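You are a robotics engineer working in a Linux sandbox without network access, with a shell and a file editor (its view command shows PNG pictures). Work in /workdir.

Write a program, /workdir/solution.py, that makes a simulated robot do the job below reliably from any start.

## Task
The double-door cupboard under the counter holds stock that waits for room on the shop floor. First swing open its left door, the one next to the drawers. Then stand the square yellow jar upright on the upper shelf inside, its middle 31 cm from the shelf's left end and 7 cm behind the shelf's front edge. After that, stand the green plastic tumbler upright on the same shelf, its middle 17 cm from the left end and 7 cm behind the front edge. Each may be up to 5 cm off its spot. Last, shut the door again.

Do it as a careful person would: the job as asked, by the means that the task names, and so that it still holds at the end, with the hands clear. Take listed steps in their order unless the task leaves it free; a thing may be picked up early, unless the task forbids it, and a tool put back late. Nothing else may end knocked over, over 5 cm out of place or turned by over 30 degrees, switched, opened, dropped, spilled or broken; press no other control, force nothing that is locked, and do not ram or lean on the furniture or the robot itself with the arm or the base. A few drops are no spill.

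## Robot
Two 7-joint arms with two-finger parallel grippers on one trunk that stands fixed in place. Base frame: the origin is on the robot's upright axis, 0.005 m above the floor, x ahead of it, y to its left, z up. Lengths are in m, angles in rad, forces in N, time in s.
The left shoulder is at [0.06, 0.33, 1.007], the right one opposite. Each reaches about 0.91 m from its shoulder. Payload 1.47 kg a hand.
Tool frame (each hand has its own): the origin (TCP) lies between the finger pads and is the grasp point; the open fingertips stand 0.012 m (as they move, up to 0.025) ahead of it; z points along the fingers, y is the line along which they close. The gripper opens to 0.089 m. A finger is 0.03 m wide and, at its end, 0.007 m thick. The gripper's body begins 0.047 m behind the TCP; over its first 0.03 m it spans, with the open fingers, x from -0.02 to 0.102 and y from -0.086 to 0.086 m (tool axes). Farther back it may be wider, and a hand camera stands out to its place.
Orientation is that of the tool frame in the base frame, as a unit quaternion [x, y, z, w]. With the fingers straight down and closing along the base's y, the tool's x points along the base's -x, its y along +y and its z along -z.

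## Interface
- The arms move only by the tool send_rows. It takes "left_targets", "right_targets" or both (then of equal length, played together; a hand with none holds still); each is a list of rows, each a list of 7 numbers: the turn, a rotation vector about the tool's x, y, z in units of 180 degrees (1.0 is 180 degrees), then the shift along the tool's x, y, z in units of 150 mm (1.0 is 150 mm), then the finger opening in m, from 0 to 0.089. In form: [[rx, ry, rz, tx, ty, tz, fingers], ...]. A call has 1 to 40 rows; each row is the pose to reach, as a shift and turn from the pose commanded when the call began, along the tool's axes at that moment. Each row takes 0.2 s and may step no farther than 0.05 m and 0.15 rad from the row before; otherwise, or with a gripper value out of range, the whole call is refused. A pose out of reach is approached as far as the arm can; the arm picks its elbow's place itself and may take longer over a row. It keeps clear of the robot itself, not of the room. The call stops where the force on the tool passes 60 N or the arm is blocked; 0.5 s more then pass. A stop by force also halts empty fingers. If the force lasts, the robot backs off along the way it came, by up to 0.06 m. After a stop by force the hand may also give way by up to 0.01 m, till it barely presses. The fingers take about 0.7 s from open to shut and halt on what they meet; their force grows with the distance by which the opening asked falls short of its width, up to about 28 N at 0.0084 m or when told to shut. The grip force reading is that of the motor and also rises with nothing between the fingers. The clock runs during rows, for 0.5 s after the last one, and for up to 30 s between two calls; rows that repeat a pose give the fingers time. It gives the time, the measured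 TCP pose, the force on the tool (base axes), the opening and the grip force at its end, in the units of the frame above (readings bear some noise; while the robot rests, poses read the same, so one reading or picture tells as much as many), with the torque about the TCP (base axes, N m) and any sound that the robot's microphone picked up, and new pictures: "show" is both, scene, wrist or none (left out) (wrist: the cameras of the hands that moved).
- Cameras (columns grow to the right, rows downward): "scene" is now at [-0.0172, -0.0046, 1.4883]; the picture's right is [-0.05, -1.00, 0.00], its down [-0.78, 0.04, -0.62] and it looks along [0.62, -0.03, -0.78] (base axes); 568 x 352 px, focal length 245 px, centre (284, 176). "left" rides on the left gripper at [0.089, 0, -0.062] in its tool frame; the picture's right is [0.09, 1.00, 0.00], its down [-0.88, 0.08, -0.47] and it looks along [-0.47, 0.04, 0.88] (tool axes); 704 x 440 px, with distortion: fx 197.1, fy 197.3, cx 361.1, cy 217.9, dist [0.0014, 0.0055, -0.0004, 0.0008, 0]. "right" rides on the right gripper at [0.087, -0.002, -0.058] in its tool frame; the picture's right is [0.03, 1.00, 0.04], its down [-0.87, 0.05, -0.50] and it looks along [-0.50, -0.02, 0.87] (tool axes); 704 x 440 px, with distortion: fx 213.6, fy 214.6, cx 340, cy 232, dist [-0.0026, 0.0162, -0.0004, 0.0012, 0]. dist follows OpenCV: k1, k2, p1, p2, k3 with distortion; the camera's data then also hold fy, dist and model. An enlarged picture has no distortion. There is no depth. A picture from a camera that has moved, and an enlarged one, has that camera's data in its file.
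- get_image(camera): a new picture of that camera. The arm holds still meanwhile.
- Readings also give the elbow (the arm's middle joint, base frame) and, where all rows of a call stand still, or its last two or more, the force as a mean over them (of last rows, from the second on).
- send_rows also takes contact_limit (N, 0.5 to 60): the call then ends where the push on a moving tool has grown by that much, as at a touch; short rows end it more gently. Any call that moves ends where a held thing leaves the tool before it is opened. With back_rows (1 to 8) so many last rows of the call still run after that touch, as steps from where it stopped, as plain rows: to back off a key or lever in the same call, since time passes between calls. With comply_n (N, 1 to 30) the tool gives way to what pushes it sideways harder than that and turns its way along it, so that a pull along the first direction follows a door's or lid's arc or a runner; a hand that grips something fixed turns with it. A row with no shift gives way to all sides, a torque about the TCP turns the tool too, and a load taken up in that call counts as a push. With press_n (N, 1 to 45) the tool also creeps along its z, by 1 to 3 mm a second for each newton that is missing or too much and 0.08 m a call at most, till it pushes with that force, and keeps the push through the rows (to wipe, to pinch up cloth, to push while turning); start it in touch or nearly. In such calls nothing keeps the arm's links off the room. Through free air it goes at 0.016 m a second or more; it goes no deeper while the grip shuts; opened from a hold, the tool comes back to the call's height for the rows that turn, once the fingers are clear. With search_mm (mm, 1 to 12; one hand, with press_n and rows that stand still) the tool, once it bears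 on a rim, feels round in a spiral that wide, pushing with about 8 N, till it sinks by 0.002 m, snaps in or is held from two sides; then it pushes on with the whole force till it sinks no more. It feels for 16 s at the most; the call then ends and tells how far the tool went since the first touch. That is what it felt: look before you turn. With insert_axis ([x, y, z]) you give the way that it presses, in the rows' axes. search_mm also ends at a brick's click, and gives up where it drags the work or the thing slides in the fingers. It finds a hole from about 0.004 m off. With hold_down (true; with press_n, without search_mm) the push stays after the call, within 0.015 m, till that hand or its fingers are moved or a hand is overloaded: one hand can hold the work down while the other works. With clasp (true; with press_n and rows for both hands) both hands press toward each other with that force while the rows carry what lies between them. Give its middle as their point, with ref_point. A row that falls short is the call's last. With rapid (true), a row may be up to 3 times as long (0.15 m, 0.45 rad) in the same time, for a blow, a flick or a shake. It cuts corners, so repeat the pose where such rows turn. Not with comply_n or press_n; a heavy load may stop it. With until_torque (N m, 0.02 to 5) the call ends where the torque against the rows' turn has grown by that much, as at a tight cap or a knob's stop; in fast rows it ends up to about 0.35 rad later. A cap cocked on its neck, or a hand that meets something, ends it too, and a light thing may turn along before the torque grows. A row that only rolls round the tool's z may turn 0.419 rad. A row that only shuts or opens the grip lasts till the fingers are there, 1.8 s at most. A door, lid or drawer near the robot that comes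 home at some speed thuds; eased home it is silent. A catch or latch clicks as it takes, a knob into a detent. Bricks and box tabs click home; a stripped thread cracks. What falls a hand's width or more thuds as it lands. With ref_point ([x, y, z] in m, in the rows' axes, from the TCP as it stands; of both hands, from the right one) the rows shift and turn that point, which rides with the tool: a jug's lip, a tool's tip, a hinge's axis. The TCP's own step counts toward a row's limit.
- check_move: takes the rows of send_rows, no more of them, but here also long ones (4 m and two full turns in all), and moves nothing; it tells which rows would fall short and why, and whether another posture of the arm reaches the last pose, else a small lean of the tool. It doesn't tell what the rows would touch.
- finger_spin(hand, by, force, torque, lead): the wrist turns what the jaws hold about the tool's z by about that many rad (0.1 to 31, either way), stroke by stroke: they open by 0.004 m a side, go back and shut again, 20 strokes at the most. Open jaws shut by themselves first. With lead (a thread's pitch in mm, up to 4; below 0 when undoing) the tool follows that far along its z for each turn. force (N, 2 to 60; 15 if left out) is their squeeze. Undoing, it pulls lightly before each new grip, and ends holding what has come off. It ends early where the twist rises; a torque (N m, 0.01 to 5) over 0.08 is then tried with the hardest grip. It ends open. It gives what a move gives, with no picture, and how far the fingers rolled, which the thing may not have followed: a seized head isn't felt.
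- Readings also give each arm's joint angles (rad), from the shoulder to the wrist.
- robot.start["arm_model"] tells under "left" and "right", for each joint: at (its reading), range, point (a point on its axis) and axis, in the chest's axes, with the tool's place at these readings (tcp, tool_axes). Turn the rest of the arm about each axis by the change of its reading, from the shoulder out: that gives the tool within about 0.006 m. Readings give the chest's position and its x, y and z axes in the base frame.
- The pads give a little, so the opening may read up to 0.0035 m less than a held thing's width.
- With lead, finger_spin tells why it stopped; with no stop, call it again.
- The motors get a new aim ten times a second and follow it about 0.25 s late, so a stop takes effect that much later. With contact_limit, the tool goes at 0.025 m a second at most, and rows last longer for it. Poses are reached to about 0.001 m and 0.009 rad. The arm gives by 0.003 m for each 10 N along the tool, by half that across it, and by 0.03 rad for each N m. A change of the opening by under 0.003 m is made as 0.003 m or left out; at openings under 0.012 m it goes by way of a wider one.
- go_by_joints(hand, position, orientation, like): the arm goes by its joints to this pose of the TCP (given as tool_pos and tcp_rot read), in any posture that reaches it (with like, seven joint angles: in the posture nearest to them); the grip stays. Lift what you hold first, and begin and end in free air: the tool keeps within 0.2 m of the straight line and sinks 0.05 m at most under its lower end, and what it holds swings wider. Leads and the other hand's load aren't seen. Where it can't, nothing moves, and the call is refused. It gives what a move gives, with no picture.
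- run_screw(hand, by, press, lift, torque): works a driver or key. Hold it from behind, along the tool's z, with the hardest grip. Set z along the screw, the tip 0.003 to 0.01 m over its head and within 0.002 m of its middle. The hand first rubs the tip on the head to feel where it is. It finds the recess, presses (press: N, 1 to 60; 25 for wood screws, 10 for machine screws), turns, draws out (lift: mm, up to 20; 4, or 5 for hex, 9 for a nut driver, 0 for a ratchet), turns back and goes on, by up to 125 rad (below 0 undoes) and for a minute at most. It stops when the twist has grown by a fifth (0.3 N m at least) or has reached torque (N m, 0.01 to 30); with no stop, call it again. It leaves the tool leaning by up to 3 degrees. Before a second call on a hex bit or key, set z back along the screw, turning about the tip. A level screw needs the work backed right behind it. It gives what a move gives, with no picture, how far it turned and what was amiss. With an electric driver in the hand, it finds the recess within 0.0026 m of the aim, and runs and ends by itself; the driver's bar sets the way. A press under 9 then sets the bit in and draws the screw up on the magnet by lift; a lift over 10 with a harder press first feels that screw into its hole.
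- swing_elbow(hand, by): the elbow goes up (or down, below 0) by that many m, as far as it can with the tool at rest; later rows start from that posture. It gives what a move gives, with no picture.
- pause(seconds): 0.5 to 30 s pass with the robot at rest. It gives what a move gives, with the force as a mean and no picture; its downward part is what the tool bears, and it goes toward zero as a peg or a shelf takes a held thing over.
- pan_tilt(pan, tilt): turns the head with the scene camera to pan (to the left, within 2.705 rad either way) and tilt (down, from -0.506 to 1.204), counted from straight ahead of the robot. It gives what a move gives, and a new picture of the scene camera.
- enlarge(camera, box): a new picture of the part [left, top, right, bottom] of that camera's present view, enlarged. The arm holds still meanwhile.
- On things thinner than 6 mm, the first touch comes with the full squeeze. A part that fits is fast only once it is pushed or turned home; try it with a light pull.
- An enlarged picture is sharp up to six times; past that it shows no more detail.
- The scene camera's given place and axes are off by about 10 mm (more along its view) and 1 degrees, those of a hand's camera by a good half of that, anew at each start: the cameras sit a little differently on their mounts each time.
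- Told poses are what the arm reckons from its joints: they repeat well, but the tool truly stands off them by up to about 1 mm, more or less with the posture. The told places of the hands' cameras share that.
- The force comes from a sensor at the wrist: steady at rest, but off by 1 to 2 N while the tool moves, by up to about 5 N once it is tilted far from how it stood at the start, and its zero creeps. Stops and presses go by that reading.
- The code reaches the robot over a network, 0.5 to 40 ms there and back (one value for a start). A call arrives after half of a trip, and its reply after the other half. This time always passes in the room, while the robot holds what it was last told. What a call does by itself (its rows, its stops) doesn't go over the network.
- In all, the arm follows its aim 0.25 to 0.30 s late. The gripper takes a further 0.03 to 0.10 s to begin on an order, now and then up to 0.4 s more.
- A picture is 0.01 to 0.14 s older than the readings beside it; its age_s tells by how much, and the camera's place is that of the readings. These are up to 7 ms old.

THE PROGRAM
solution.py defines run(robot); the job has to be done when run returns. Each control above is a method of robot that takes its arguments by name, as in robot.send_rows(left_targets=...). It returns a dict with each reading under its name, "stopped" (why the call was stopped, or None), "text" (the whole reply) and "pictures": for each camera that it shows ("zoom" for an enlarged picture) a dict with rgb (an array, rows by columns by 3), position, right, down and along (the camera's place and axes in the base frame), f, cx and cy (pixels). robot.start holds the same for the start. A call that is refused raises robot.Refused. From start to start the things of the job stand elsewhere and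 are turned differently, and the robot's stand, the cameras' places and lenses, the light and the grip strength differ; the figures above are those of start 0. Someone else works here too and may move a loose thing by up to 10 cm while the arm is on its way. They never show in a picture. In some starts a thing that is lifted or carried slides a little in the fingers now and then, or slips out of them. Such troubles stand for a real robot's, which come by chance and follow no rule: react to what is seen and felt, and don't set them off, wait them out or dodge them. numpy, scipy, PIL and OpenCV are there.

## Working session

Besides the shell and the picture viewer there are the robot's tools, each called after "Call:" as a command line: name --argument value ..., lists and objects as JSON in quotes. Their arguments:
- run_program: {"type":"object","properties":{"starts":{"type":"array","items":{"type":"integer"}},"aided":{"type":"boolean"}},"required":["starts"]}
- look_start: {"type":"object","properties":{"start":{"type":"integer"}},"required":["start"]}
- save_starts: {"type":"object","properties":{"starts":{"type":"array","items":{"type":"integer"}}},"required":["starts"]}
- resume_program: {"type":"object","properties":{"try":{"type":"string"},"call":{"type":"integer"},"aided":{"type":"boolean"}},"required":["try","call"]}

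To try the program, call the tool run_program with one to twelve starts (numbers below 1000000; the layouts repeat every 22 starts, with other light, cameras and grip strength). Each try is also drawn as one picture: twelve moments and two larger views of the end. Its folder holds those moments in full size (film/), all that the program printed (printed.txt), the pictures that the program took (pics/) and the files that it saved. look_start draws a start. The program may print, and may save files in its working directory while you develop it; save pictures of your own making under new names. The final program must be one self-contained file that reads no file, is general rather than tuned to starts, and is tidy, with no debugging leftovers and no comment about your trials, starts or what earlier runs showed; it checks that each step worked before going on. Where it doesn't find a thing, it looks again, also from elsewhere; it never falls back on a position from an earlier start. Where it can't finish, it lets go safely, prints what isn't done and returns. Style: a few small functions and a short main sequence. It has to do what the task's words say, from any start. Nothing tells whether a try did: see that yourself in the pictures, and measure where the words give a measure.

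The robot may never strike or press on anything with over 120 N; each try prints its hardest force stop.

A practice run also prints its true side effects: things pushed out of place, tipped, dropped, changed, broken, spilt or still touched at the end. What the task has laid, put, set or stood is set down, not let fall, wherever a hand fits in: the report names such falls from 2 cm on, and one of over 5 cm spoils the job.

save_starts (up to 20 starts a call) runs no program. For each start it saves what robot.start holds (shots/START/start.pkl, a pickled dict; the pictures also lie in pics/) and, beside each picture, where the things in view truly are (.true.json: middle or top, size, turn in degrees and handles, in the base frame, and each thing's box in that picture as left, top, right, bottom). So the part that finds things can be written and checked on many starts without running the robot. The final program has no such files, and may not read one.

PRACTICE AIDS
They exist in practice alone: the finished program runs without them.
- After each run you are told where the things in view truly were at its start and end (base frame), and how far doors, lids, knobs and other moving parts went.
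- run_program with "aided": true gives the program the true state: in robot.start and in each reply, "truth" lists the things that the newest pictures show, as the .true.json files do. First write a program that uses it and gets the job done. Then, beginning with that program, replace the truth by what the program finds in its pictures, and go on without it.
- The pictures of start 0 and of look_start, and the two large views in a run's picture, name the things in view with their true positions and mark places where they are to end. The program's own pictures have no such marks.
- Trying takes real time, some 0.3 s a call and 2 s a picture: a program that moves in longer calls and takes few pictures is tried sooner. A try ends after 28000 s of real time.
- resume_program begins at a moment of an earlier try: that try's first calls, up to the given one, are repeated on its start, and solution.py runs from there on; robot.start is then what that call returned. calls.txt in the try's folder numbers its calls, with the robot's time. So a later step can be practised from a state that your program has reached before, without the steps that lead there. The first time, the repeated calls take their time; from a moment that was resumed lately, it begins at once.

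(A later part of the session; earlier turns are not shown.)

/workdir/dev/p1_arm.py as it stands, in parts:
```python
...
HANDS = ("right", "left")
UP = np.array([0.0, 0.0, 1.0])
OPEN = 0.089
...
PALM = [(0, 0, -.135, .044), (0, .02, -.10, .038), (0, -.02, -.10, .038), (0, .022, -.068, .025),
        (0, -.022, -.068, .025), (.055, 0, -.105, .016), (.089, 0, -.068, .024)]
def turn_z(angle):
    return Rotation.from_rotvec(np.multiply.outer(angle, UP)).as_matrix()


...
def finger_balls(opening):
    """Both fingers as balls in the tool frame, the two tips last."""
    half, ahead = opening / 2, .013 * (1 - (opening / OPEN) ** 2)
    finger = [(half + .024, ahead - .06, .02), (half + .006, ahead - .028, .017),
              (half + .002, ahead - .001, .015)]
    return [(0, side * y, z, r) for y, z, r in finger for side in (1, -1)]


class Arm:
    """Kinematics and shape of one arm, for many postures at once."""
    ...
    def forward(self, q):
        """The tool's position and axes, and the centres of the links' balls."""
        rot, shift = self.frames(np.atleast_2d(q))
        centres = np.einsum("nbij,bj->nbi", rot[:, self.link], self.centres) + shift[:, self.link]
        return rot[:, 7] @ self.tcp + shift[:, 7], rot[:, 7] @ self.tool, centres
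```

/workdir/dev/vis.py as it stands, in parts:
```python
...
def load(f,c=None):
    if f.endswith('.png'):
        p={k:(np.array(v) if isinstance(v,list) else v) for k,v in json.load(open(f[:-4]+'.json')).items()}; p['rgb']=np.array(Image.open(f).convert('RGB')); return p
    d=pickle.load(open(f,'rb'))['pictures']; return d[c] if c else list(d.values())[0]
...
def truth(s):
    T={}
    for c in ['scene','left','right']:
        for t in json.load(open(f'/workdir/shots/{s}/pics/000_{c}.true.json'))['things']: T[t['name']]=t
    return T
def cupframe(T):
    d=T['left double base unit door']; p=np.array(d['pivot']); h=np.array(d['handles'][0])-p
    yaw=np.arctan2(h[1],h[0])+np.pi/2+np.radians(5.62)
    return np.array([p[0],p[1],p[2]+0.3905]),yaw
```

View /workdir/dev/m.png

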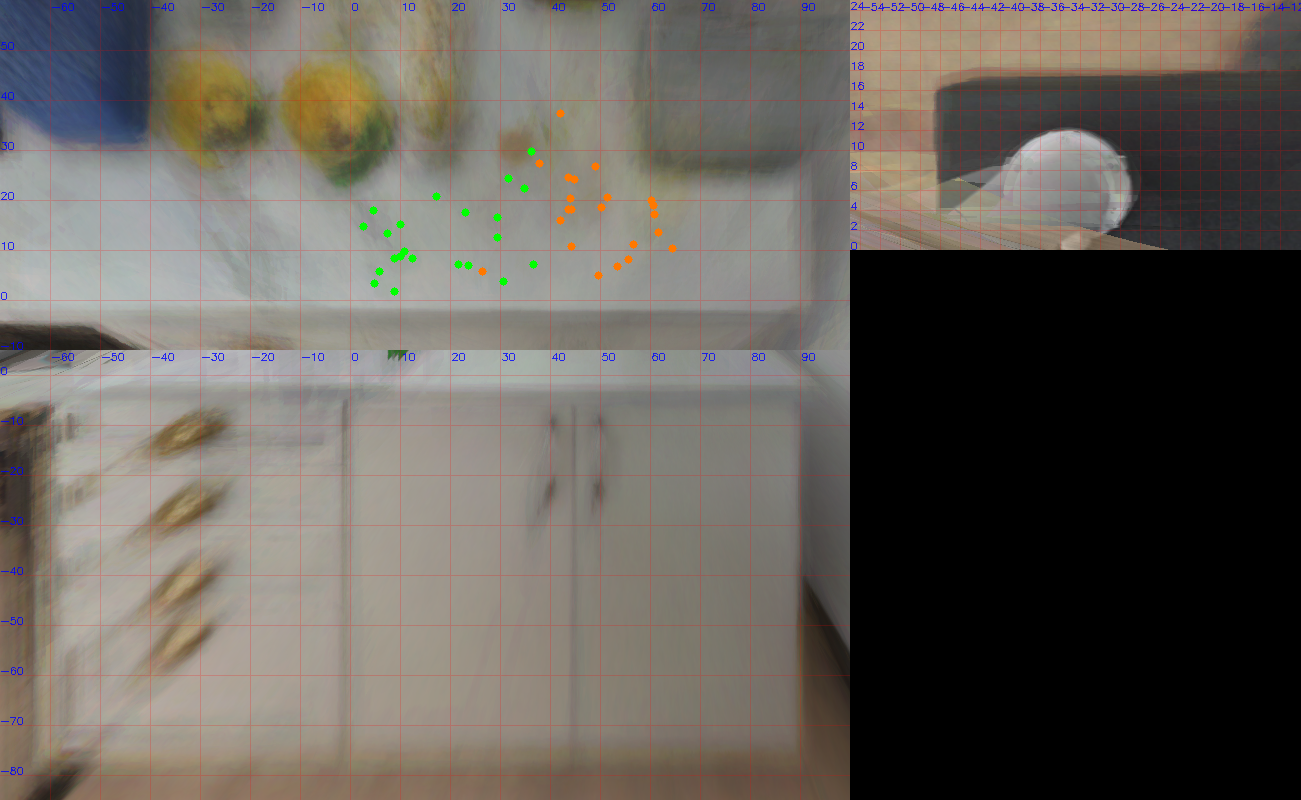

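```bash
cd /workdir/dev && cat > p2_plan.py <<'E'


# ---------------------------------------------------------------- the room

DOOR_WIDTH, DOOR_THICKNESS = .447, .018
HANDLE = np.array([.402, -.040, -.153])
SHELF_CORNER = np.array([.021, .034, -.380])
SPOTS = {"jar": SHELF_CORNER + [.31, .07, 0], "tumbler": SHELF_CORNER + [.17, .07, 0]}

# Boxes (low corner, high corner) in the base frame, the cupboard frame and the door's frame.
TRUNK = {"plate": ((-.25, -.48, .68), (.18, .48, .74)), "mast": ((-.16, -.07, 0), (-.02, .07, 1.6)),
         "head": ((-.16, -.1, 1.4), (.04, .1, 1.6)), "pedestal": ((-.1, -.1, 0), (.1, .1, .7))}
FURNITURE = {
    "counter": ((-2, -.025, -.055), (.92, .7, 0)),
    "drawers": ((-2, 0, -1), (.021, .7, 0)),
    "drawer pulls": ((-.38, -.035, -.6), (-.24, 0, 0)),
    "right door": ((.449, 0, -1), (.9, .7, 0)),
    "right handle": ((.485, -.047, -.23), (.505, 0, -.075)),
    "shelf": ((0, .018, -1), (.9, .7, -.38)),
    "stock": ((0, .19, -1), (.9, .7, 0)),
    "wall": ((1.12, -3, -1), (2, 1, 2)),
    "scale": ((.565, .245, 0), (1.2, .7, .16)),
    "plates": ((-.45, .23, 0), (.1, .7, .04)),
    "jug": ((.07, .29, 0), (.26, .7, .2)),
    "basket": ((-2, .25, 0), (-.33, .7, .35)),
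    "back row": ((-2, .47, 0), (2, .8, 2)),
}
DOOR = {"door": ((0, 0, -.76), (DOOR_WIDTH, DOOR_THICKNESS, -.03)),
        "handle": ((.393, -.047, -.23), (.411, 0, -.075))}


@dataclass
class Frame:
    origin: np.ndarray
    turn: float

    def to_base(self, point, door=0.0):
        """A point of the cupboard, or of its door when that is open by the given angle."""
        return self.origin + (turn_z(self.turn - door) @ np.asarray(point)[..., None])[..., 0]

    def from_base(self, points, door=0.0):
        return (points - self.origin) @ turn_z(self.turn - door)


@dataclass
class Thing:
    foot: np.ndarray
    width: float
    height: float
    turn: float = 0.0

    @property
    def top(self):
        return self.foot + self.height * UP


def box_gap(points, low, high):
    x, y, z = (np.maximum(a - points[..., k], points[..., k] - b) for k, (a, b) in enumerate(zip(low, high)))
    outside = np.sqrt(np.maximum(x, 0) ** 2 + np.maximum(y, 0) ** 2 + np.maximum(z, 0) ** 2)
    return outside + np.minimum(np.maximum(np.maximum(x, y), z), 0)


def ball_gaps(a, a_radii, b, b_radii):
    """The gap from each ball of a to the nearest ball of b."""
    squares = (a * a).sum(-1)[..., None] + (b * b).sum(-1)[..., None, :] - 2 * a @ np.swapaxes(b, -1, -2)
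    return (np.sqrt(np.maximum(squares, 0)) - b_radii).min(-1) - a_radii


class Room:
    """What is known of the surroundings."""

    def __init__(self):
        self.cupboard, self.door, self.things = None, 0.0, {}

    def gaps(self, points, door):
        """The distance from the points to each obstacle, by its name."""
        groups = [(points, TRUNK)]
        if self.cupboard is None:
            groups.append((points, {"unknown": ((.25, -2, 0), (2, 2, 1.03))}))
        else:
            groups += [(self.cupboard.from_base(points), FURNITURE), (self.cupboard.from_base(points, door), DOOR)]
        for name, thing in self.things.items():
            half = thing.width / 2
            groups.append((Frame(thing.foot, thing.turn).from_base(points),
                           {name: ((-half, -half, 0), (half, half, thing.height))}))
        return {name: box_gap(local, *box) for local, boxes in groups for name, box in boxes.items()}


# ---------------------------------------------------------------- planning

def tool_axes(heading, pitch):
    """Level jaws, the camera on top, the fingers pitched down from the heading."""
    c, s = np.cos(pitch), np.sin(pitch)
    return turn_z(heading) @ np.array([[s, 0, c], [0, -1, 0], [c, 0, -s]])


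@dataclass
class Goal:
    """Points for the tool to pass, and how it should be turned on the way."""
    points: np.ndarray
    heading: float
    pitch: float
    back: tuple = (0.0,)           # how far the TCP stays behind each point, along the fingers
    firm: tuple = (30, 30, .5)     # how much the pitch, level jaws and the heading matter
    steady: float = 20.0           # how much it matters that the tool doesn't turn
    opening: float = OPEN
    door: np.ndarray = None        # the door's angle at each point, if it moves
    touch: str = None              # the obstacle that the fingers may touch

    def misses(self, tcp, axes):
        return tcp + np.reshape(self.back, (-1, 1)) * axes[..., 2] - self.points

    def errors(self, tcp, axes):
        wanted, (pitch, level, heading) = tool_axes(self.heading, self.pitch), self.firm
        return np.concatenate([300 * self.misses(tcp, axes),
                               (axes - wanted)[..., 2, :] * [pitch, level, pitch],
                               (axes - wanted)[..., :2, 1] * heading], -1)


@dataclass
class Plan:
    hand: str
    goal: Goal
    path: np.ndarray
    cost: float


def optimise(paths, terms, low, high, rounds, pinned=()):
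    """Gauss-Newton on several joint paths at once; returns them with their costs.

    terms(q) gives the errors of each posture, and features that should change little along a path.
    """
    count, steps, _ = paths.shape
    change = np.diff(np.eye(steps), axis=0)
    couplings = np.eye(steps), change.T @ change
    damping = np.diag(np.repeat([1e12 if k in pinned else .3 for k in range(steps)], 7))
    nudges = 1e-5 * np.eye(8, 7, -1)[:, None, None]
    for stride in np.geomspace(.6, .02, rounds):
        hessian, slope = damping, 0
        for values, coupling in zip(terms(paths + nudges), couplings):
            jacobian = np.moveaxis(values[1:] - values[0], 0, 2) / 1e-5
            flat = jacobian.reshape(count, 7 * steps, -1)
            hessian = hessian + flat @ flat.transpose(0, 2, 1) * np.kron(coupling, np.ones((7, 7)))
            slope = slope + jacobian @ (coupling @ values[0])[..., None]
        step = np.linalg.solve(hessian, -slope.reshape(count, -1, 1)).reshape(paths.shape)
        longest = np.abs(step).max((1, 2), keepdims=True)
        paths = np.clip(paths + step * stride / np.maximum(longest, stride), low, high)
    errors, features = terms(paths)
    return paths, (errors ** 2).sum(2).mean(1) + (np.diff(features, axis=1) ** 2).sum((1, 2)) / steps


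class Planner:
    """Finds joint paths for one arm that keep clear of the room, of itself and of the other arm."""

    def __init__(self, hand, arm, room, other, load=()):
        self.hand, self.arm, self.room, self.other, self.load = hand, arm, room, other, list(load)
        self.low, self.high = arm.low + .06, arm.high - .06
        self.low[3], self.high[5] = .55, 2.2
        self.random = np.random.default_rng(0)

    def survey(self, q, opening, door=None, touch=None):
        """The tool's pose in each posture, and the free space round each ball of the arm."""
        tcp, axes, links = (a.reshape(q.shape[:-1] + a.shape[1:]) for a in self.arm.forward(q.reshape(-1, 7)))
        hand = np.array(self.load + PALM + finger_balls(opening))
        centres = np.concatenate([links, tcp[..., None, :] + hand[:, :3] @ np.swapaxes(axes, -1, -2)], -2)
        radii = np.r_[self.arm.radii + .01, hand[:, 3]]
        fixed, upper, lower = np.searchsorted(self.arm.link, [2, 4, 5])
        gaps = ball_gaps(centres[..., fixed:, :], radii[fixed:] + .02, *self.other)
        own = ball_gaps(centres[..., lower:, :], radii[lower:], centres[..., :upper, :], radii[:upper])
        gaps[..., lower - fixed:] = np.minimum(gaps[..., lower - fixed:], own)
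        for name, gap in self.room.gaps(centres[..., fixed:, :], self.room.door if door is None else door).items():
            if name == touch:
                gap[..., -(4 if name in DOOR else len(hand)):] = 1.0
            gaps = np.minimum(gaps, gap - radii[fixed:])
        return tcp, axes, gaps

    def discomfort(self, q, gaps):
        near_end = np.maximum(.25 - np.minimum(q - self.low, self.high - q), 0)
        return np.concatenate([20 * np.maximum(.03 - gaps, 0), 100 * np.maximum(.01 - gaps, 0),
                               3 * near_end, .2 * q[..., 2::2]], -1)

    def seeds(self, point, count):
        offset = point - self.arm.points[0]
        q = self.random.uniform([-.6, -.3, -.8, 1.2, -1.2, -1.2, -.8], [.6, 1.2, .8, 2.7, 1.2, .8, .8], (count, 7))
        q[:, 0] += np.arctan2(offset[1], offset[0])
        return q * self.arm.signs

    def follow(self, goal, start=None):
        """The best path through the goal's points, from the given posture or from any; None if there is none."""
        def terms(q):
            tcp, axes, gaps = self.survey(q, goal.opening, goal.door, goal.touch)
            return (np.concatenate([goal.errors(tcp, axes), self.discomfort(q, gaps)], -1),
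                    np.concatenate([1.5 * q, goal.steady * axes.reshape(q.shape[:-1] + (9,))], -1))

        if (np.linalg.norm(goal.points - self.arm.points[0], axis=1) - goal.back).max() > .91:
            return None
        seeds = self.seeds(goal.points.mean(0), 8) if start is None else start[None]
        paths = np.repeat(seeds[:, None], len(goal.points), 1)
        paths, costs = optimise(paths, terms, self.low, self.high, 40)
        tcp, axes, gaps = self.survey(paths, goal.opening, goal.door, goal.touch)
        good = (gaps.min((1, 2)) > .003) & (np.abs(goal.misses(tcp, axes)).max((1, 2)) < .002)
        good &= np.abs(np.diff(paths, axis=1)).max((1, 2), initial=0) < .7
        best = np.argmin(np.where(good, costs, np.inf))
        return Plan(self.hand, goal, paths[best], costs[best]) if good[best] else None

    def route(self, start, end, opening):
        """Postures that lead from start to end by straight joint moves; a load is kept upright."""
        tcp, axes, gaps = self.survey(np.array([start, end]), opening)
        upright, least = axes[1, 2], np.minimum(gaps.min(0) - .004, .012)

        def terms(q):
            tcp, axes, gaps = self.survey(q, opening)
            tilt = (axes[..., 2, :] - upright) * (15 if self.load else 0)
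            return np.concatenate([tilt, self.discomfort(q, gaps - .015)], -1), np.concatenate([4 * q, 15 * tcp], -1)

        def straight(a, b):
            tcp, axes, gaps = self.survey(np.linspace(a, b, 3 + int(np.abs(a - b).max() / .03)), opening)
            bulge = tcp - np.linspace(tcp[0], tcp[-1], len(tcp))
            tilt = np.abs(axes[:, 2] - upright).max() if self.load else 0
            return (gaps > least).all() and np.abs(bulge).max() < .04 and tilt < .08

        def corners(path):
            if len(path) == 1:
                return []
            far = next((k for k in range(len(path) - 1, 0, -1) if straight(path[0], path[k])), None)
            rest = far and corners(path[far:])
            return None if rest is None else [path[far]] + rest

        if straight(start, end):
            return [end]
        for via in self.detours(start, end):
            path = np.vstack([np.linspace(start, via, 10, endpoint=False), np.linspace(via, end, 11)])
            found = corners(optimise(path[None], terms, self.low, self.high, 40, pinned=(0, 20))[0][0])
            if found:
                return found
        return None

    def detours(self, start, end):
        """Postures to try half way: the middle, then ones with the hand raised over the furniture."""
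        middle = (start + end) / 2
        yield middle
        tcp, axes, _ = self.arm.forward(np.array([start, end]))
        for _ in range(8):
            offset = tcp[0] + self.random.uniform(0, 1) * (tcp[1] - tcp[0]) - self.arm.points[0]
            heading = np.arctan2(offset[1], offset[0]) + self.random.uniform(-.3, .3)
            point = self.arm.points[0] + turn_z(heading) @ self.random.uniform([.35, 0, -.05], [.55, 0, .2])
            plan = self.follow(Goal(point[None], heading, -np.arcsin(axes[1, 2, 2])), middle)
            if plan:
                yield plan.path[0]
E
cat > t_plan.py <<'E'
import sys,time,os
os.environ['OMP_NUM_THREADS']=os.environ['OPENBLAS_NUM_THREADS']='1'
exec(open('p1_arm.py').read()+open('p2_plan.py').read())
from vis import truth,cupframe,pickle
np.set_printoptions(precision=2,suppress=True,linewidth=200)
REST=np.array([0,-1.1,0,2.75,0,.55,0])
for s in map(int,sys.argv[1:]):
    t0=time.time()
    st=pickle.load(open(f'../shots/{s}/start.pkl','rb')); arms={h:Arm(st,h) for h in HANDS}
    T=truth(s);o,yaw=cupframe(T); room=Room(); C=room.cupboard=Frame(o,yaw-np.pi/2)
    for n,k in (('jar','square jar'),('tumbler','plastic tumbler')):
        t=T[k]; room.things[n]=Thing(np.r_[t['centre'][:2],o[2]],t['size'][0],t['size'][2],np.radians(t['yaw']))
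    PL={}
    for h,g in (HANDS,HANDS[::-1]):
        p,R,c=(v[0] for v in arms[g].forward(REST)); hb=np.array(PALM+finger_balls(OPEN))
        PL[h]=Planner(h,arms[h],room,(np.vstack([c,p+hb[:,:3]@R.T]),np.r_[arms[g].radii,hb[:,3]]))
    A=np.radians(np.arange(0,91)); g=box_gap(C.to_base([DOOR_WIDTH,0,-.18],A),*TRUNK['plate']); amax=A[np.minimum.accumulate(g)>.008][-1]
    def show(goal): return '/'.join('%4.1f'%p.cost if p else '  - ' for p in (PL[h].follow(goal) for h in HANDS))
    out='%2d max %d'%(s,np.degrees(amax))
    for a1 in (amax,.9,.5):
        a=np.r_[0,np.linspace(0,a1,7),a1]
        out+=' pull '+show(Goal(C.to_base(HANDLE,a),yaw-a,.5,back=[.07]+[.005]*7+[.05],firm=(.5,10,.7),steady=2,opening=.04,door=a,touch='handle'))
    a=np.linspace(.45,amax,6); out+=' in '+show(Goal(C.to_base([.40,.033,-.08],a),yaw-a+1.9,.9,back=[-.012],firm=(.3,.3,.2),steady=1,opening=0,door=a,touch='door'))
    for a0,a1 in((amax,0),(amax,.7),(.75,0)):
        a=np.linspace(a0,a1,7); out+=' out '+show(Goal(C.to_base([.31,-.015,-.10],a),yaw-a,.6,back=[-.012],firm=(.3,.3,.2),steady=1,opening=0,door=a,touch='door'))
    room.door=amax
    for n,dz in (('jar',0),('tumbler',-.025)):
        t=room.things[n]; g=t.top+dz*UP
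        out+=' | '+n[0]+' '+show(Goal(np.array([g,g,g,g+.05*UP]),yaw,.5,back=[.12,.06,0,0],touch=n))
        g=C.to_base(SPOTS[n])+(t.height+dz)*UP
        out+=' > '+show(Goal(np.array([g+.04*UP,g,g]),yaw,.5,back=[0,0,.08],touch=n))
        t.foot=C.to_base(SPOTS[n])
    print(out,'%.0fs'%(time.time()-t0),flush=True)
E
(python3 t_plan.py $(seq 0 10) > a.txt & python3 t_plan.py $(seq 11 21) > b.txt; wait); cat a.txt b.txt
```

```text
 0 max 71 pull   - / 3.4 pull  0.8/ 0.4 pull  0.3/ 0.3 in  1.5/  -  out  0.6/ 0.3 out  0.2/ 0.1 out  0.2/ 0.2 | j  0.1/  -  >  0.2/  -  | t  0.2/ 0.1 >  0.5/  -  8s
 1 max 90 pull   - / 3.0 pull   - / 0.4 pull  0.4/ 0.2 in  1.7/ 1.7 out   - / 0.5 out   - /  -  out  0.6/ 0.1 | j  0.2/  -  >  0.2/ 0.3 | t  0.2/ 0.1 >  0.3/ 0.3 9s
 2 max 90 pull   - / 0.8 pull  2.8/ 0.3 pull  0.4/ 0.2 in  1.7/ 1.7 out   - / 0.7 out   - / 0.3 out  0.3/ 0.1 | j  0.2/  -  >  0.2/ 0.6 | t  0.2/ 0.1 >  0.3/  -  9s
 3 max 90 pull   - / 0.8 pull  0.5/ 0.4 pull  0.3/ 0.3 in  1.8/  -  out   - / 0.7 out   - / 0.3 out  0.3/ 0.2 | j  0.3/  -  >  0.2/  -  | t  0.2/  -  >  0.3/  -  8s
 4 max 90 pull  3.1/  -  pull  0.5/  -  pull  0.3/  -  in  2.1/  -  out   - /  -  out  0.6/ 0.3 out  0.3/  -  | j  0.1/  -  >  0.1/  -  | t  0.2/  -  >  0.4/  -  5s
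 5 max 90 pull   - / 0.8 pull  0.6/ 0.3 pull  0.3/ 0.2 in  1.7/  -  out   - / 0.6 out   - / 0.3 out  0.6/ 0.2 | j  0.2/  -  >  0.2/  -  | t  0.2/ 0.2 >  0.3/  -  8s
 6 max 90 pull   - / 3.5 pull  0.4/ 0.4 pull  0.2/ 0.4 in  1.9/  -  out   - / 0.5 out  0.4/ 0.2 out  0.2/ 0.2 | j  0.1/ 0.2 >  0.3/  -  | t   - / 0.3 >  0.8/  -  8s
 7 max 90 pull   - / 3.2 pull  0.8/ 0.5 pull  0.3/ 0.2 in  1.6/ 1.7 out   - / 0.6 out   - / 0.3 out  0.3/ 0.2 | j  0.1/  -  >  0.7/ 0.3 | t  0.6/ 0.1 >   - / 0.3 8s
 8 max 90 pull   - / 0.7 pull  0.6/ 0.3 pull  0.3/ 0.2 in  1.7/  -  out   - / 0.6 out   - / 0.3 out  0.3/ 0.2 | j  0.1/  -  >  0.2/  -  | t  0.2/ 0.3 >  0.3/  -  8s
 9 max 90 pull   - / 3.4 pull  0.4/ 0.4 pull  0.2/ 0.3 in  1.7/  -  out   - / 0.5 out  0.4/ 0.2 out  0.2/ 0.2 | j  0.1/  -  >  0.3/  -  | t   - / 0.1 >  0.6/  -  8s
10 max 90 pull   - / 3.3 pull  0.4/ 0.4 pull  0.2/ 0.2 in  1.7/  -  out   - / 0.5 out   - / 0.2 out  0.2/ 0.1 | j  0.1/  -  >  0.5/  -  | t  0.2/ 0.1 >   - / 0.7 8s
11 max 90 pull   - / 0.8 pull  0.6/ 0.3 pull  0.3/ 0.2 in  1.7/ 2.1 out   - / 0.5 out   - / 0.3 out  0.7/ 0.1 | j  0.2/  -  >  0.2/  -  | t  0.2/ 0.2 >  0.3/  -  8s
12 max 90 pull  3.0/  -  pull  0.5/  -  pull   - /  -  in   - /  -  out  0.9/  -  out  0.4/ 0.2 out  0.2/  -  | j  0.1/  -  >  0.1/  -  | t  0.1/  -  >  0.2/  -  5s
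13 max 90 pull   - / 0.8 pull  3.1/ 0.3 pull  0.3/ 0.2 in  1.7/ 2.0 out   - / 0.6 out   - / 0.3 out  0.5/ 0.2 | j  0.2/  -  >  0.3/  -  | t  0.2/ 0.2 >  0.8/  -  9s
14 max 90 pull   - / 3.4 pull  0.4/ 0.4 pull  0.3/ 0.3 in  1.8/ 1.8 out   - / 0.5 out  0.6/ 0.2 out  0.2/ 0.1 | j  0.1/  -  >  0.3/ 0.6 | t  0.3/ 0.1 >  0.6/ 0.4 8s
15 max 90 pull   - / 0.8 pull  0.6/ 0.3 pull  0.4/ 0.2 in  1.9/  -  out   - /  -  out   - / 0.3 out   - / 0.1 | j  0.2/ 0.2 >  0.3/ 0.6 | t  0.3/ 0.2 >  0.9/  -  8s
16 max 90 pull  3.3/ 3.3 pull  0.4/ 0.4 pull  0.3/ 0.3 in  1.7/  -  out  0.9/ 0.5 out  0.6/ 0.2 out  0.2/ 0.1 | j  0.1/  -  >  0.3/  -  | t  0.1/ 0.2 >  0.6/ 0.6 8s
17 max 90 pull   - / 3.0 pull  0.6/ 0.3 pull  0.3/ 0.2 in  1.7/  -  out   - / 0.6 out   - / 0.3 out  0.3/ 0.2 | j  0.4/  -  >  0.1/  -  | t  0.2/ 0.2 >  0.3/  -  8s
18 max 58 pull   - /  -  pull   - / 0.8 pull  0.3/ 0.3 in  1.4/ 1.2 out   - / 0.4 out  0.6/ 0.2 out  0.9/ 0.3 | j  0.1/ 0.3 >  0.3/ 0.2 | t  0.2/ 0.1 >   - /  -  9s
19 max 90 pull   - / 3.5 pull  0.4/ 0.5 pull  0.2/ 0.4 in  1.7/  -  out   - / 0.5 out  0.4/ 0.2 out  0.2/ 0.2 | j  0.1/  -  >  0.3/  -  | t  0.2/ 0.2 >  0.7/  -  8s
20 max 69 pull   - /  -  pull   - / 0.5 pull  0.4/ 0.4 in  1.4/ 1.4 out   - / 0.4 out   - / 0.2 out   - / 0.2 | j  0.3/ 0.1 >   - / 0.2 | t   - / 0.2 >   - / 0.3 8s
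21 max 74 pull   - / 3.3 pull  1.1/ 0.6 pull  0.3/ 0.2 in  1.6/ 1.5 out   - / 0.4 out   - / 0.2 out  0.4/ 0.2 | j  0.2/ 0.3 >  0.5/ 0.2 | t   - / 0.1 >   - / 0.3 9s
```

```bash
cd /workdir/dev && python3 - <<'E'
s=open('p2_plan.py').read()
s=s.replace("""    damping = np.diag(np.repeat([1e12 if k in pinned else .3 for k in range(steps)], 7))
""","""    inertia = np.diag(np.repeat([1e12 if k in pinned else 1 for k in range(steps)], 7))
""").replace("""    for stride in np.geomspace(.6, .02, rounds):
        hessian, slope = damping, 0
""","""    for damping in np.r_[np.ones(15), np.geomspace(1, 300, 25)]:
        hessian, slope = damping * inertia, 0
""").replace("step * stride / np.maximum(longest, stride)","step * .5 / np.maximum(longest, .5)").replace("high, rounds, pinned","high, pinned").replace("self.high, 40","self.high")
s=s.replace("if name == touch:","if name in touch:").replace("door=None, touch=None","door=None, touch=()").replace("touch: str = None              # the obstacle","touch: tuple = ()              # the obstacles")
open('p2_plan.py','w').write(s)
E
cat > p3_body.py <<'E'


# ---------------------------------------------------------------- moving

REST = np.array([0, -1.1, 0, 2.75, 0, .55, 0])


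class Trouble(Exception):
    """A step did not work."""


class Body:
    """The robot: its latest readings, what its hands hold, and its moves."""

    def __init__(self, robot, room):
        self.robot, self.room, self.reading = robot, room, robot.start
        self.arms = {hand: Arm(robot.start, hand) for hand in HANDS}
        self.grip = {hand: OPEN for hand in HANDS}
        self.load = {hand: [] for hand in HANDS}

    def pose(self, hand):
        return np.array(self.reading[hand + "_tool_pos"]), Rotation.from_quat(self.reading[hand + "_tcp_rot"]).as_matrix()

    def joints(self, hand):
        return np.array(self.reading[hand + "_joint angles"])

    def opening(self, hand):
        return self.reading[hand + "_opening"]

    def force(self, hand):
        return np.array(self.reading[hand + "_contact_force"])

    def balls(self, hand):
        tcp, axes, links = (a[0] for a in self.arms[hand].forward(self.joints(hand)))
        gripper = np.array(PALM + finger_balls(self.opening(hand)))
        return np.vstack([links, tcp + gripper[:, :3] @ axes.T]), np.r_[self.arms[hand].radii, gripper[:, 3]]

    def planner(self, hand):
        return Planner(hand, self.arms[hand], self.room, self.balls(other_hand(hand)), self.load[hand])

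    def go(self, hand, q):
        tcp, axes, _ = self.arms[hand].forward(q)
        self.reading = self.robot.go_by_joints(hand=hand, position=tcp[0].tolist(), like=q.tolist(),
                                               orientation=Rotation.from_matrix(axes[0]).as_quat().tolist())
        if self.reading["stopped"]:
            raise Trouble(f"the {hand} arm was stopped: {self.reading['stopped']}")

    def travel(self, hand, q):
        """Go through free air to a posture."""
        if np.abs(self.joints(hand) - q).max() < .02:
            return
        route = self.planner(hand).route(self.joints(hand), q, self.opening(hand))
        if route is None:
            raise Trouble(f"there is no clear way for the {hand} arm")
        for corner in route:
            self.go(hand, corner)

    def glide(self, hand, poses, step=.02, **options):
        """Move in straight lines through the poses; returns why it stopped early, or None."""
        points = [self.pose(hand)]
        for position, axes in poses:
            begin, begin_axes = points[-1]
            turn = Rotation.from_matrix(begin_axes.T @ axes).as_rotvec()
            count = 1 + int(max(np.linalg.norm(position - begin) / step, np.linalg.norm(turn) / .1))
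            points += [(begin + f * (position - begin), begin_axes @ Rotation.from_rotvec(f * turn).as_matrix())
                       for f in np.arange(1, count + 1) / count]
        for first in range(1, len(points), 40):
            tcp, tool = self.pose(hand)
            rows = [np.r_[Rotation.from_matrix(tool.T @ axes).as_rotvec() / np.pi, (position - tcp) @ tool / .15,
                          self.grip[hand]].tolist() for position, axes in points[first:first + 40]]
            self.reading = self.robot.send_rows(**{hand + "_targets": rows}, **options)
            if self.reading["stopped"]:
                return self.reading["stopped"]
        return None

    def shift(self, hand, offset, step=.02, **options):
        tcp, axes = self.pose(hand)
        return self.glide(hand, [(tcp + offset, axes)], step, **options)

    def trace(self, hand, path, step=.02):
        """Glide along planned postures, and bring the elbow back to the plan where it strays."""
        for q, tcp, axes in zip(path, *self.arms[hand].forward(path)[:2]):
            stopped = self.glide(hand, [(tcp, axes)], step)
            if stopped:
                raise Trouble(f"the {hand} arm was stopped: {stopped}")
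            if np.abs(self.joints(hand) - q).max() > .15:
                self.go(hand, q)

    def set_fingers(self, hand, opening):
        self.grip[hand] = opening
        self.reading = self.robot.send_rows(**{hand + "_targets": [[0, 0, 0, 0, 0, 0, opening]] * 2})


def other_hand(hand):
    return HANDS[1 - HANDS.index(hand)]


def cheapest(plans):
    return min(filter(None, plans), key=lambda plan: plan.cost, default=None)
E
cat > p4_truth.py <<'E'


class Eyes:
    def __init__(self, body):
        self.body, self.room = body, body.room

    def snap(self, camera):
        return {t['name']: t for t in self.body.robot.get_image(camera=camera)['truth']}

    def find_cupboard(self, cameras):
        for c in cameras: T = self.snap(c)
        d = T['left double base unit door']; p = np.array(d['pivot']); h = np.array(d['handles'][0])-p
        self.room.cupboard = Frame(p+[0, 0, .3905], np.arctan2(h[1], h[0])+np.radians(5.62+d['now']))

    def find_door(self):
        self.room.door = np.radians(self.snap('scene')['left double base unit door']['now'])

    def find_thing(self, name, cameras):
        for c in cameras: T = self.snap(c)
        t = T[{'jar': 'square jar', 'tumbler': 'plastic tumbler'}[name]]
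        self.room.things[name] = Thing(np.r_[t['centre'][:2], t['foot_top_z'][0]], t['size'][0], t['size'][2], np.radians(t['yaw']))
        if t['tilt'] > 20: raise Trouble('tipped')
        return self.room.things[name]
E
cat > p5_job.py <<'E'


# ---------------------------------------------------------------- the door

def facing(room):
    return room.cupboard.turn + np.pi / 2


def widest_door(room):
    """A right angle, or as far as the door goes before it would meet the robot's plate."""
    angles = np.radians(np.arange(0, 90.1, .5))
    gaps = box_gap(room.cupboard.to_base([DOOR_WIDTH, 0, -.18], angles), *TRUNK["plate"])
    return angles[np.minimum.accumulate(gaps) > .008].max(initial=0)


def pull_goal(room, end):
    angles = np.r_[room.door, np.linspace(room.door, end, 2 + int((end - room.door) / .14)), end]
    back = np.r_[.08, np.full(len(angles) - 2, .004), .06]
    return Goal(room.cupboard.to_base(HANDLE, angles), facing(room) - angles, .5, back, firm=(1, 10, .7),
                steady=2, opening=.045, door=angles, touch=("handle",))


def push_goal(room, end):
    angles = np.r_[room.door, np.linspace(room.door, end, 2 + int(abs(end - room.door) / .2)), end]
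    point, side = ([.39, DOOR_THICKNESS, -.09], 1) if end > room.door else ([.31, 0, -.11], -1)
    away = np.outer(np.r_[.05, np.full(len(angles) - 2, .015), .05], [0, side, 0])
    heading = facing(room) - angles + (1.9 if end > room.door else 0)
    return Goal(room.cupboard.to_base(point + away, angles), heading, .7, [-.012], firm=(.4, .4, .3),
                steady=1, opening=0.0, door=angles, touch=("door", "handle"))


def plan_swing(body, make_goal, end):
    """Plan to swing the door to an angle, or as much of the way as one hand does with ease."""
    plans = []
    for share in (1, .8, .6, .45, .3):
        goal = make_goal(body.room, body.room.door + share * (end - body.room.door))
        plans += filter(None, (body.planner(hand).follow(goal) for hand in HANDS))
        if plans and cheapest(plans).cost < 1:
            break
    if not plans:
        raise Trouble("neither hand reaches the door")
    return cheapest(plans)


def pull_door(body, eyes, end):
    plan = plan_swing(body, pull_goal, end)
    hand = plan.hand
    body.set_fingers(hand, plan.goal.opening)
    body.travel(hand, plan.path[0])
    eyes.find_cupboard([hand])
    body.trace(hand, plan.path[1:2], step=.01)
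    body.set_fingers(hand, 0.0)
    if not .006 < body.opening(hand) < .02:
        raise Trouble("the fingers missed the handle")
    body.trace(hand, plan.path[2:-1], step=.015)
    body.room.door = plan.goal.door[-1]
    body.set_fingers(hand, plan.goal.opening)
    body.trace(hand, plan.path[-1:])
    body.travel(hand, REST)


def push_door(body, eyes, end):
    plan = plan_swing(body, push_goal, end)
    hand = plan.hand
    body.set_fingers(hand, 0.0)
    body.travel(hand, plan.path[0])
    body.trace(hand, plan.path[1:2], step=.008)
    body.trace(hand, plan.path[2:-2], step=.015)
    body.trace(hand, plan.path[-2:-1], step=.008)
    body.room.door = plan.goal.door[-1]
    if body.room.door < .1:
        body.shift(hand, turn_z(facing(body.room)) @ [.04, 0, 0], step=.002, contact_limit=10)
        body.room.door = 0.0
    body.trace(hand, plan.path[-1:])
    body.travel(hand, REST)


# ---------------------------------------------------------------- the jar and the tumbler

GRIP_DEPTH = {"jar": 0.0, "tumbler": .025}


def grip_point(name, thing):
    return thing.top - GRIP_DEPTH[name] * UP


def pick_goal(room, name, pitch):
    points = grip_point(name, room.things[name]) + np.outer([0, 0, 0, .05], UP)
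    return Goal(points, facing(room), pitch, [.13, .07, .003, .003], touch=(name,))


def place_goal(room, name, foot, pitch):
    points = grip_point(name, replace(room.things[name], foot=foot)) + np.outer([.03, .03, 0, 0], UP)
    return Goal(points, facing(room), pitch, [.1, .003, .003, .08], touch=(name,))


def plan_transfer(body, name):
    room = body.room
    for nearer in ([0, 0, 0], [0, -.012, 0], [.015, -.02, 0]):
        options = []
        foot = room.cupboard.to_base(SPOTS[name] + nearer)
        for pitch in (.45, .65, .3):
            for hand in HANDS:
                pick = body.planner(hand).follow(pick_goal(room, name, pitch))
                place = pick and body.planner(hand).follow(place_goal(room, name, foot, pitch))
                if place:
                    options.append((pick.cost + place.cost, pick, place))
            if options and min(o[0] for o in options) < 1.5:
                return min(options, key=lambda o: o[0])[1:]
    raise Trouble("no transfer")


def stow(body, eyes, name):
    room = body.room
    eyes.find_thing(name, ["scene"])
    pick, place = plan_transfer(body, name)
    hand = pick.hand
    body.set_fingers(hand, OPEN)
    for _ in range(4):
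        body.travel(hand, pick.path[0])
        before = room.things[name]
        thing = eyes.find_thing(name, [hand])
        if np.linalg.norm(thing.foot - before.foot) < .002:
            body.trace(hand, pick.path[1:2])
            thing = eyes.find_thing(name, [hand])
            if np.linalg.norm(thing.foot - before.foot) < .002:
                break
        print("MOVED", name, before.foot, thing.foot)
        pick, place = plan_transfer(body, name)
    body.trace(hand, pick.path[2:3], step=.01)
    eyes.snap(hand)
    body.set_fingers(hand, 0.0)
    eyes.snap(hand)
    tcp, axes = body.pose(hand)
    body.trace(hand, pick.path[3:], step=.01)
    del room.things[name]
    body.load[hand] = [(*((thing.foot + z * UP - tcp) @ axes), .05) for z in (.04, thing.height - .04)]
    eyes.snap(hand)
    body.travel(hand, place.path[0])
    eyes.snap(hand)
    body.trace(hand, place.path[1:2], step=.015)
    eyes.snap(hand)
    body.shift(hand, -.045 * UP, step=.002, contact_limit=3)
    body.set_fingers(hand, OPEN)
    body.load[hand] = []
    body.trace(hand, place.path[3:], step=.01)
    eyes.find_thing(name, [hand])
    body.travel(hand, REST)


def run(robot):
    room = Room()
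    body = Body(robot, room)
    eyes = Eyes(body)
    for hand in HANDS:
        body.travel(hand, REST)
    eyes.find_cupboard(["scene", *HANDS])
    for name in SPOTS:
        eyes.find_thing(name, ["scene"])
    end = widest_door(room)
    pull_door(body, eyes, end)
    eyes.find_door()
    while room.door < end - .06:
        push_door(body, eyes, end)
        eyes.find_door()
    eyes.snap('left'); eyes.snap('right')
    for name in SPOTS:
        stow(body, eyes, name)
    eyes.find_door()
    for _ in range(4):
        if room.door > .01:
            push_door(body, eyes, .05)
            eyes.find_door()
E
cat > p9_log.py <<'E'


# ---- development logging
import pickle as _pickle, time as _time, traceback as _tb
np.set_printoptions(precision=3, suppress=True, linewidth=200)
_plain_run = run
_log = open('log.txt', 'w')
def LOG(*a): print(*a, file=_log, flush=True)

class _Spy:
    def __init__(s, robot):
        s._r, s.start, s.Refused, s.n, s.last = robot, robot.start, robot.Refused, 0, robot.start
    def __getattr__(s, name):
        def call(**kw):
            try: r = getattr(s._r, name)(**kw)
            except s.Refused as x:
                print('REFUSED', name, x); LOG('REFUSED', name, kw, x); raise
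            s.n += 1
            who = '/'.join(f.name for f in _tb.extract_stack()[-5:-1] if f.name not in ('run', '<module>', 'wrapped', '<lambda>'))
            if 't' in r: s.last = r
            if r.get('pictures'):
                _pickle.dump({**s.last, **r, 'who': who}, open('v%03d_%s.pkl' % (s.n, list(r['pictures'])[0]), 'wb'))
            h = kw.get('hand') or ('left' if 'left_targets' in kw else 'right' if 'right_targets' in kw else None)
            tr = ' '.join(('door %s' % t['now']) if 'left d' in t['name'] else '%s %s t%s' % (t['name'][0], t['centre'], t['tilt']) if 'tilt' in t else '' for t in r.get('truth', []))
            if h:
                extra = {k: v for k, v in r.items() if not k.startswith(('left', 'right', 'chest', 'head')) and k not in ('stopped', 'text', 't', 'truth', 'pictures')}
                dq = ' dq %.2f' % np.abs(np.array(kw['like'])-r[h+'_joint angles']).max() if 'like' in kw else ''
                LOG(s.n, r['t'], who, h[0], r[h+'_tool_pos'], 'q', np.round(r[h+'_joint angles'], 2).tolist(), 'F', r[h+'_contact_force'], 'o', r[h+'_opening'], r[h+'_finger_force'], dq, r['stopped'] or '', extra or '', tr)
                if r['stopped'] and 'contact_limit' not in kw: print('STOP', s.n, who, r['stopped'], extra)
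            else: LOG(s.n, who, name, kw, tr)
            return r
        return call

def _wrap(cls, name, fmt):
    f = getattr(cls, name)
    def wrapped(self, *a, **k):
        t = _time.time(); r = f(self, *a, **k); LOG('   ', name, fmt(self, a, r), '%.1fs' % (_time.time()-t)); return r
    setattr(cls, name, wrapped)
_wrap(Planner, 'follow', lambda s, a, r: (s.hand, a[0].touch, round(float(a[0].pitch), 2), None if a[0].door is None else int(np.degrees(a[0].door[-1])), r and round(float(r.cost), 2)))
_wrap(Planner, 'route', lambda s, a, r: (s.hand, r and len(r)))

def run(robot):
    _plain_run(_Spy(robot))
E
cat p1_arm.py p2_plan.py p3_body.py p4_truth.py p5_job.py p9_log.py > ../solution.py
```

```text
(no output)
```

Call:
run_program --starts '[10,4]' --aided true

```text
start 10: the program ran to its end; ended at 173 s after 128 calls; force stops 0; side effects: none; picture: runs/008_start10/film.png
truly, at the start (base frame, m): left double base unit door middle [0.722, 0.035, 0.52], turned to 0.0 degrees (shut 0.0, open 108.0); square jar middle [0.794, -0.389, 0.966], turned 134.0 degrees; plastic tumbler middle [0.781, 0.019, 0.969], turned 49.0 degrees
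truly, at the end (base frame, m): left double base unit door middle [0.722, 0.035, 0.52], turned to -0.0 degrees (shut 0.0, open 108.0); square jar middle [0.813, -0.076, 0.586], turned 116.0 degrees; top double base unit shelf top [0.998, -0.204, 0.53], turned -93.0 degrees; plastic tumbler middle [0.819, 0.062, 0.589], turned 79.0 degrees
truly, parts that move: left double base unit door turns from 0 (shut) to 108 (open) degrees: 0 at the start, 0 to 94.2 on the way, -0 at the end; right double base unit door turns from 0 (shut) to 108 (open) degrees: 0 at the start, 0 to 0 on the way, 0 at the end; shop scale tare button slides from 0 (shut) to 2 (open) mm: -0 at the start, -0 to -0 on the way, -0 at the end
MOVED jar [ 0.794 -0.389  0.91 ] [ 0.778 -0.341  0.91 ]

start 4: the program ran to its end; ended at 159 s after 121 calls; force stops 0; side effects: none; picture: runs/008_start4/film.png
truly, at the start (base frame, m): left double base unit door middle [0.617, -0.414, 0.517], turned to 0.0 degrees (shut 0.0, open 108.0); square jar middle [0.457, -0.806, 0.969], turned -152.0 degrees; top double base unit shelf top [0.648, -0.778, 0.527], turned -137.0 degrees; plastic tumbler middle [0.644, -0.548, 0.963], turned -31.0 degrees
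truly, at the end (base frame, m): left double base unit door middle [0.617, -0.414, 0.517], turned to -0.0 degrees (shut 0.0, open 108.0); top double base unit shelf top [0.648, -0.778, 0.527], turned -137.0 degrees
truly, parts that move: left double base unit door turns from 0 (shut) to 108 (open) degrees: 0 at the start, 0 to 95 on the way, -0 at the end; right double base unit door turns from 0 (shut) to 108 (open) degrees: 0 at the start, 0 to 0 on the way, 0 at the end; shop scale tare button slides from 0 (shut) to 2 (open) mm: -0 at the start, -0 to -0 on the way, -0 at the end
```

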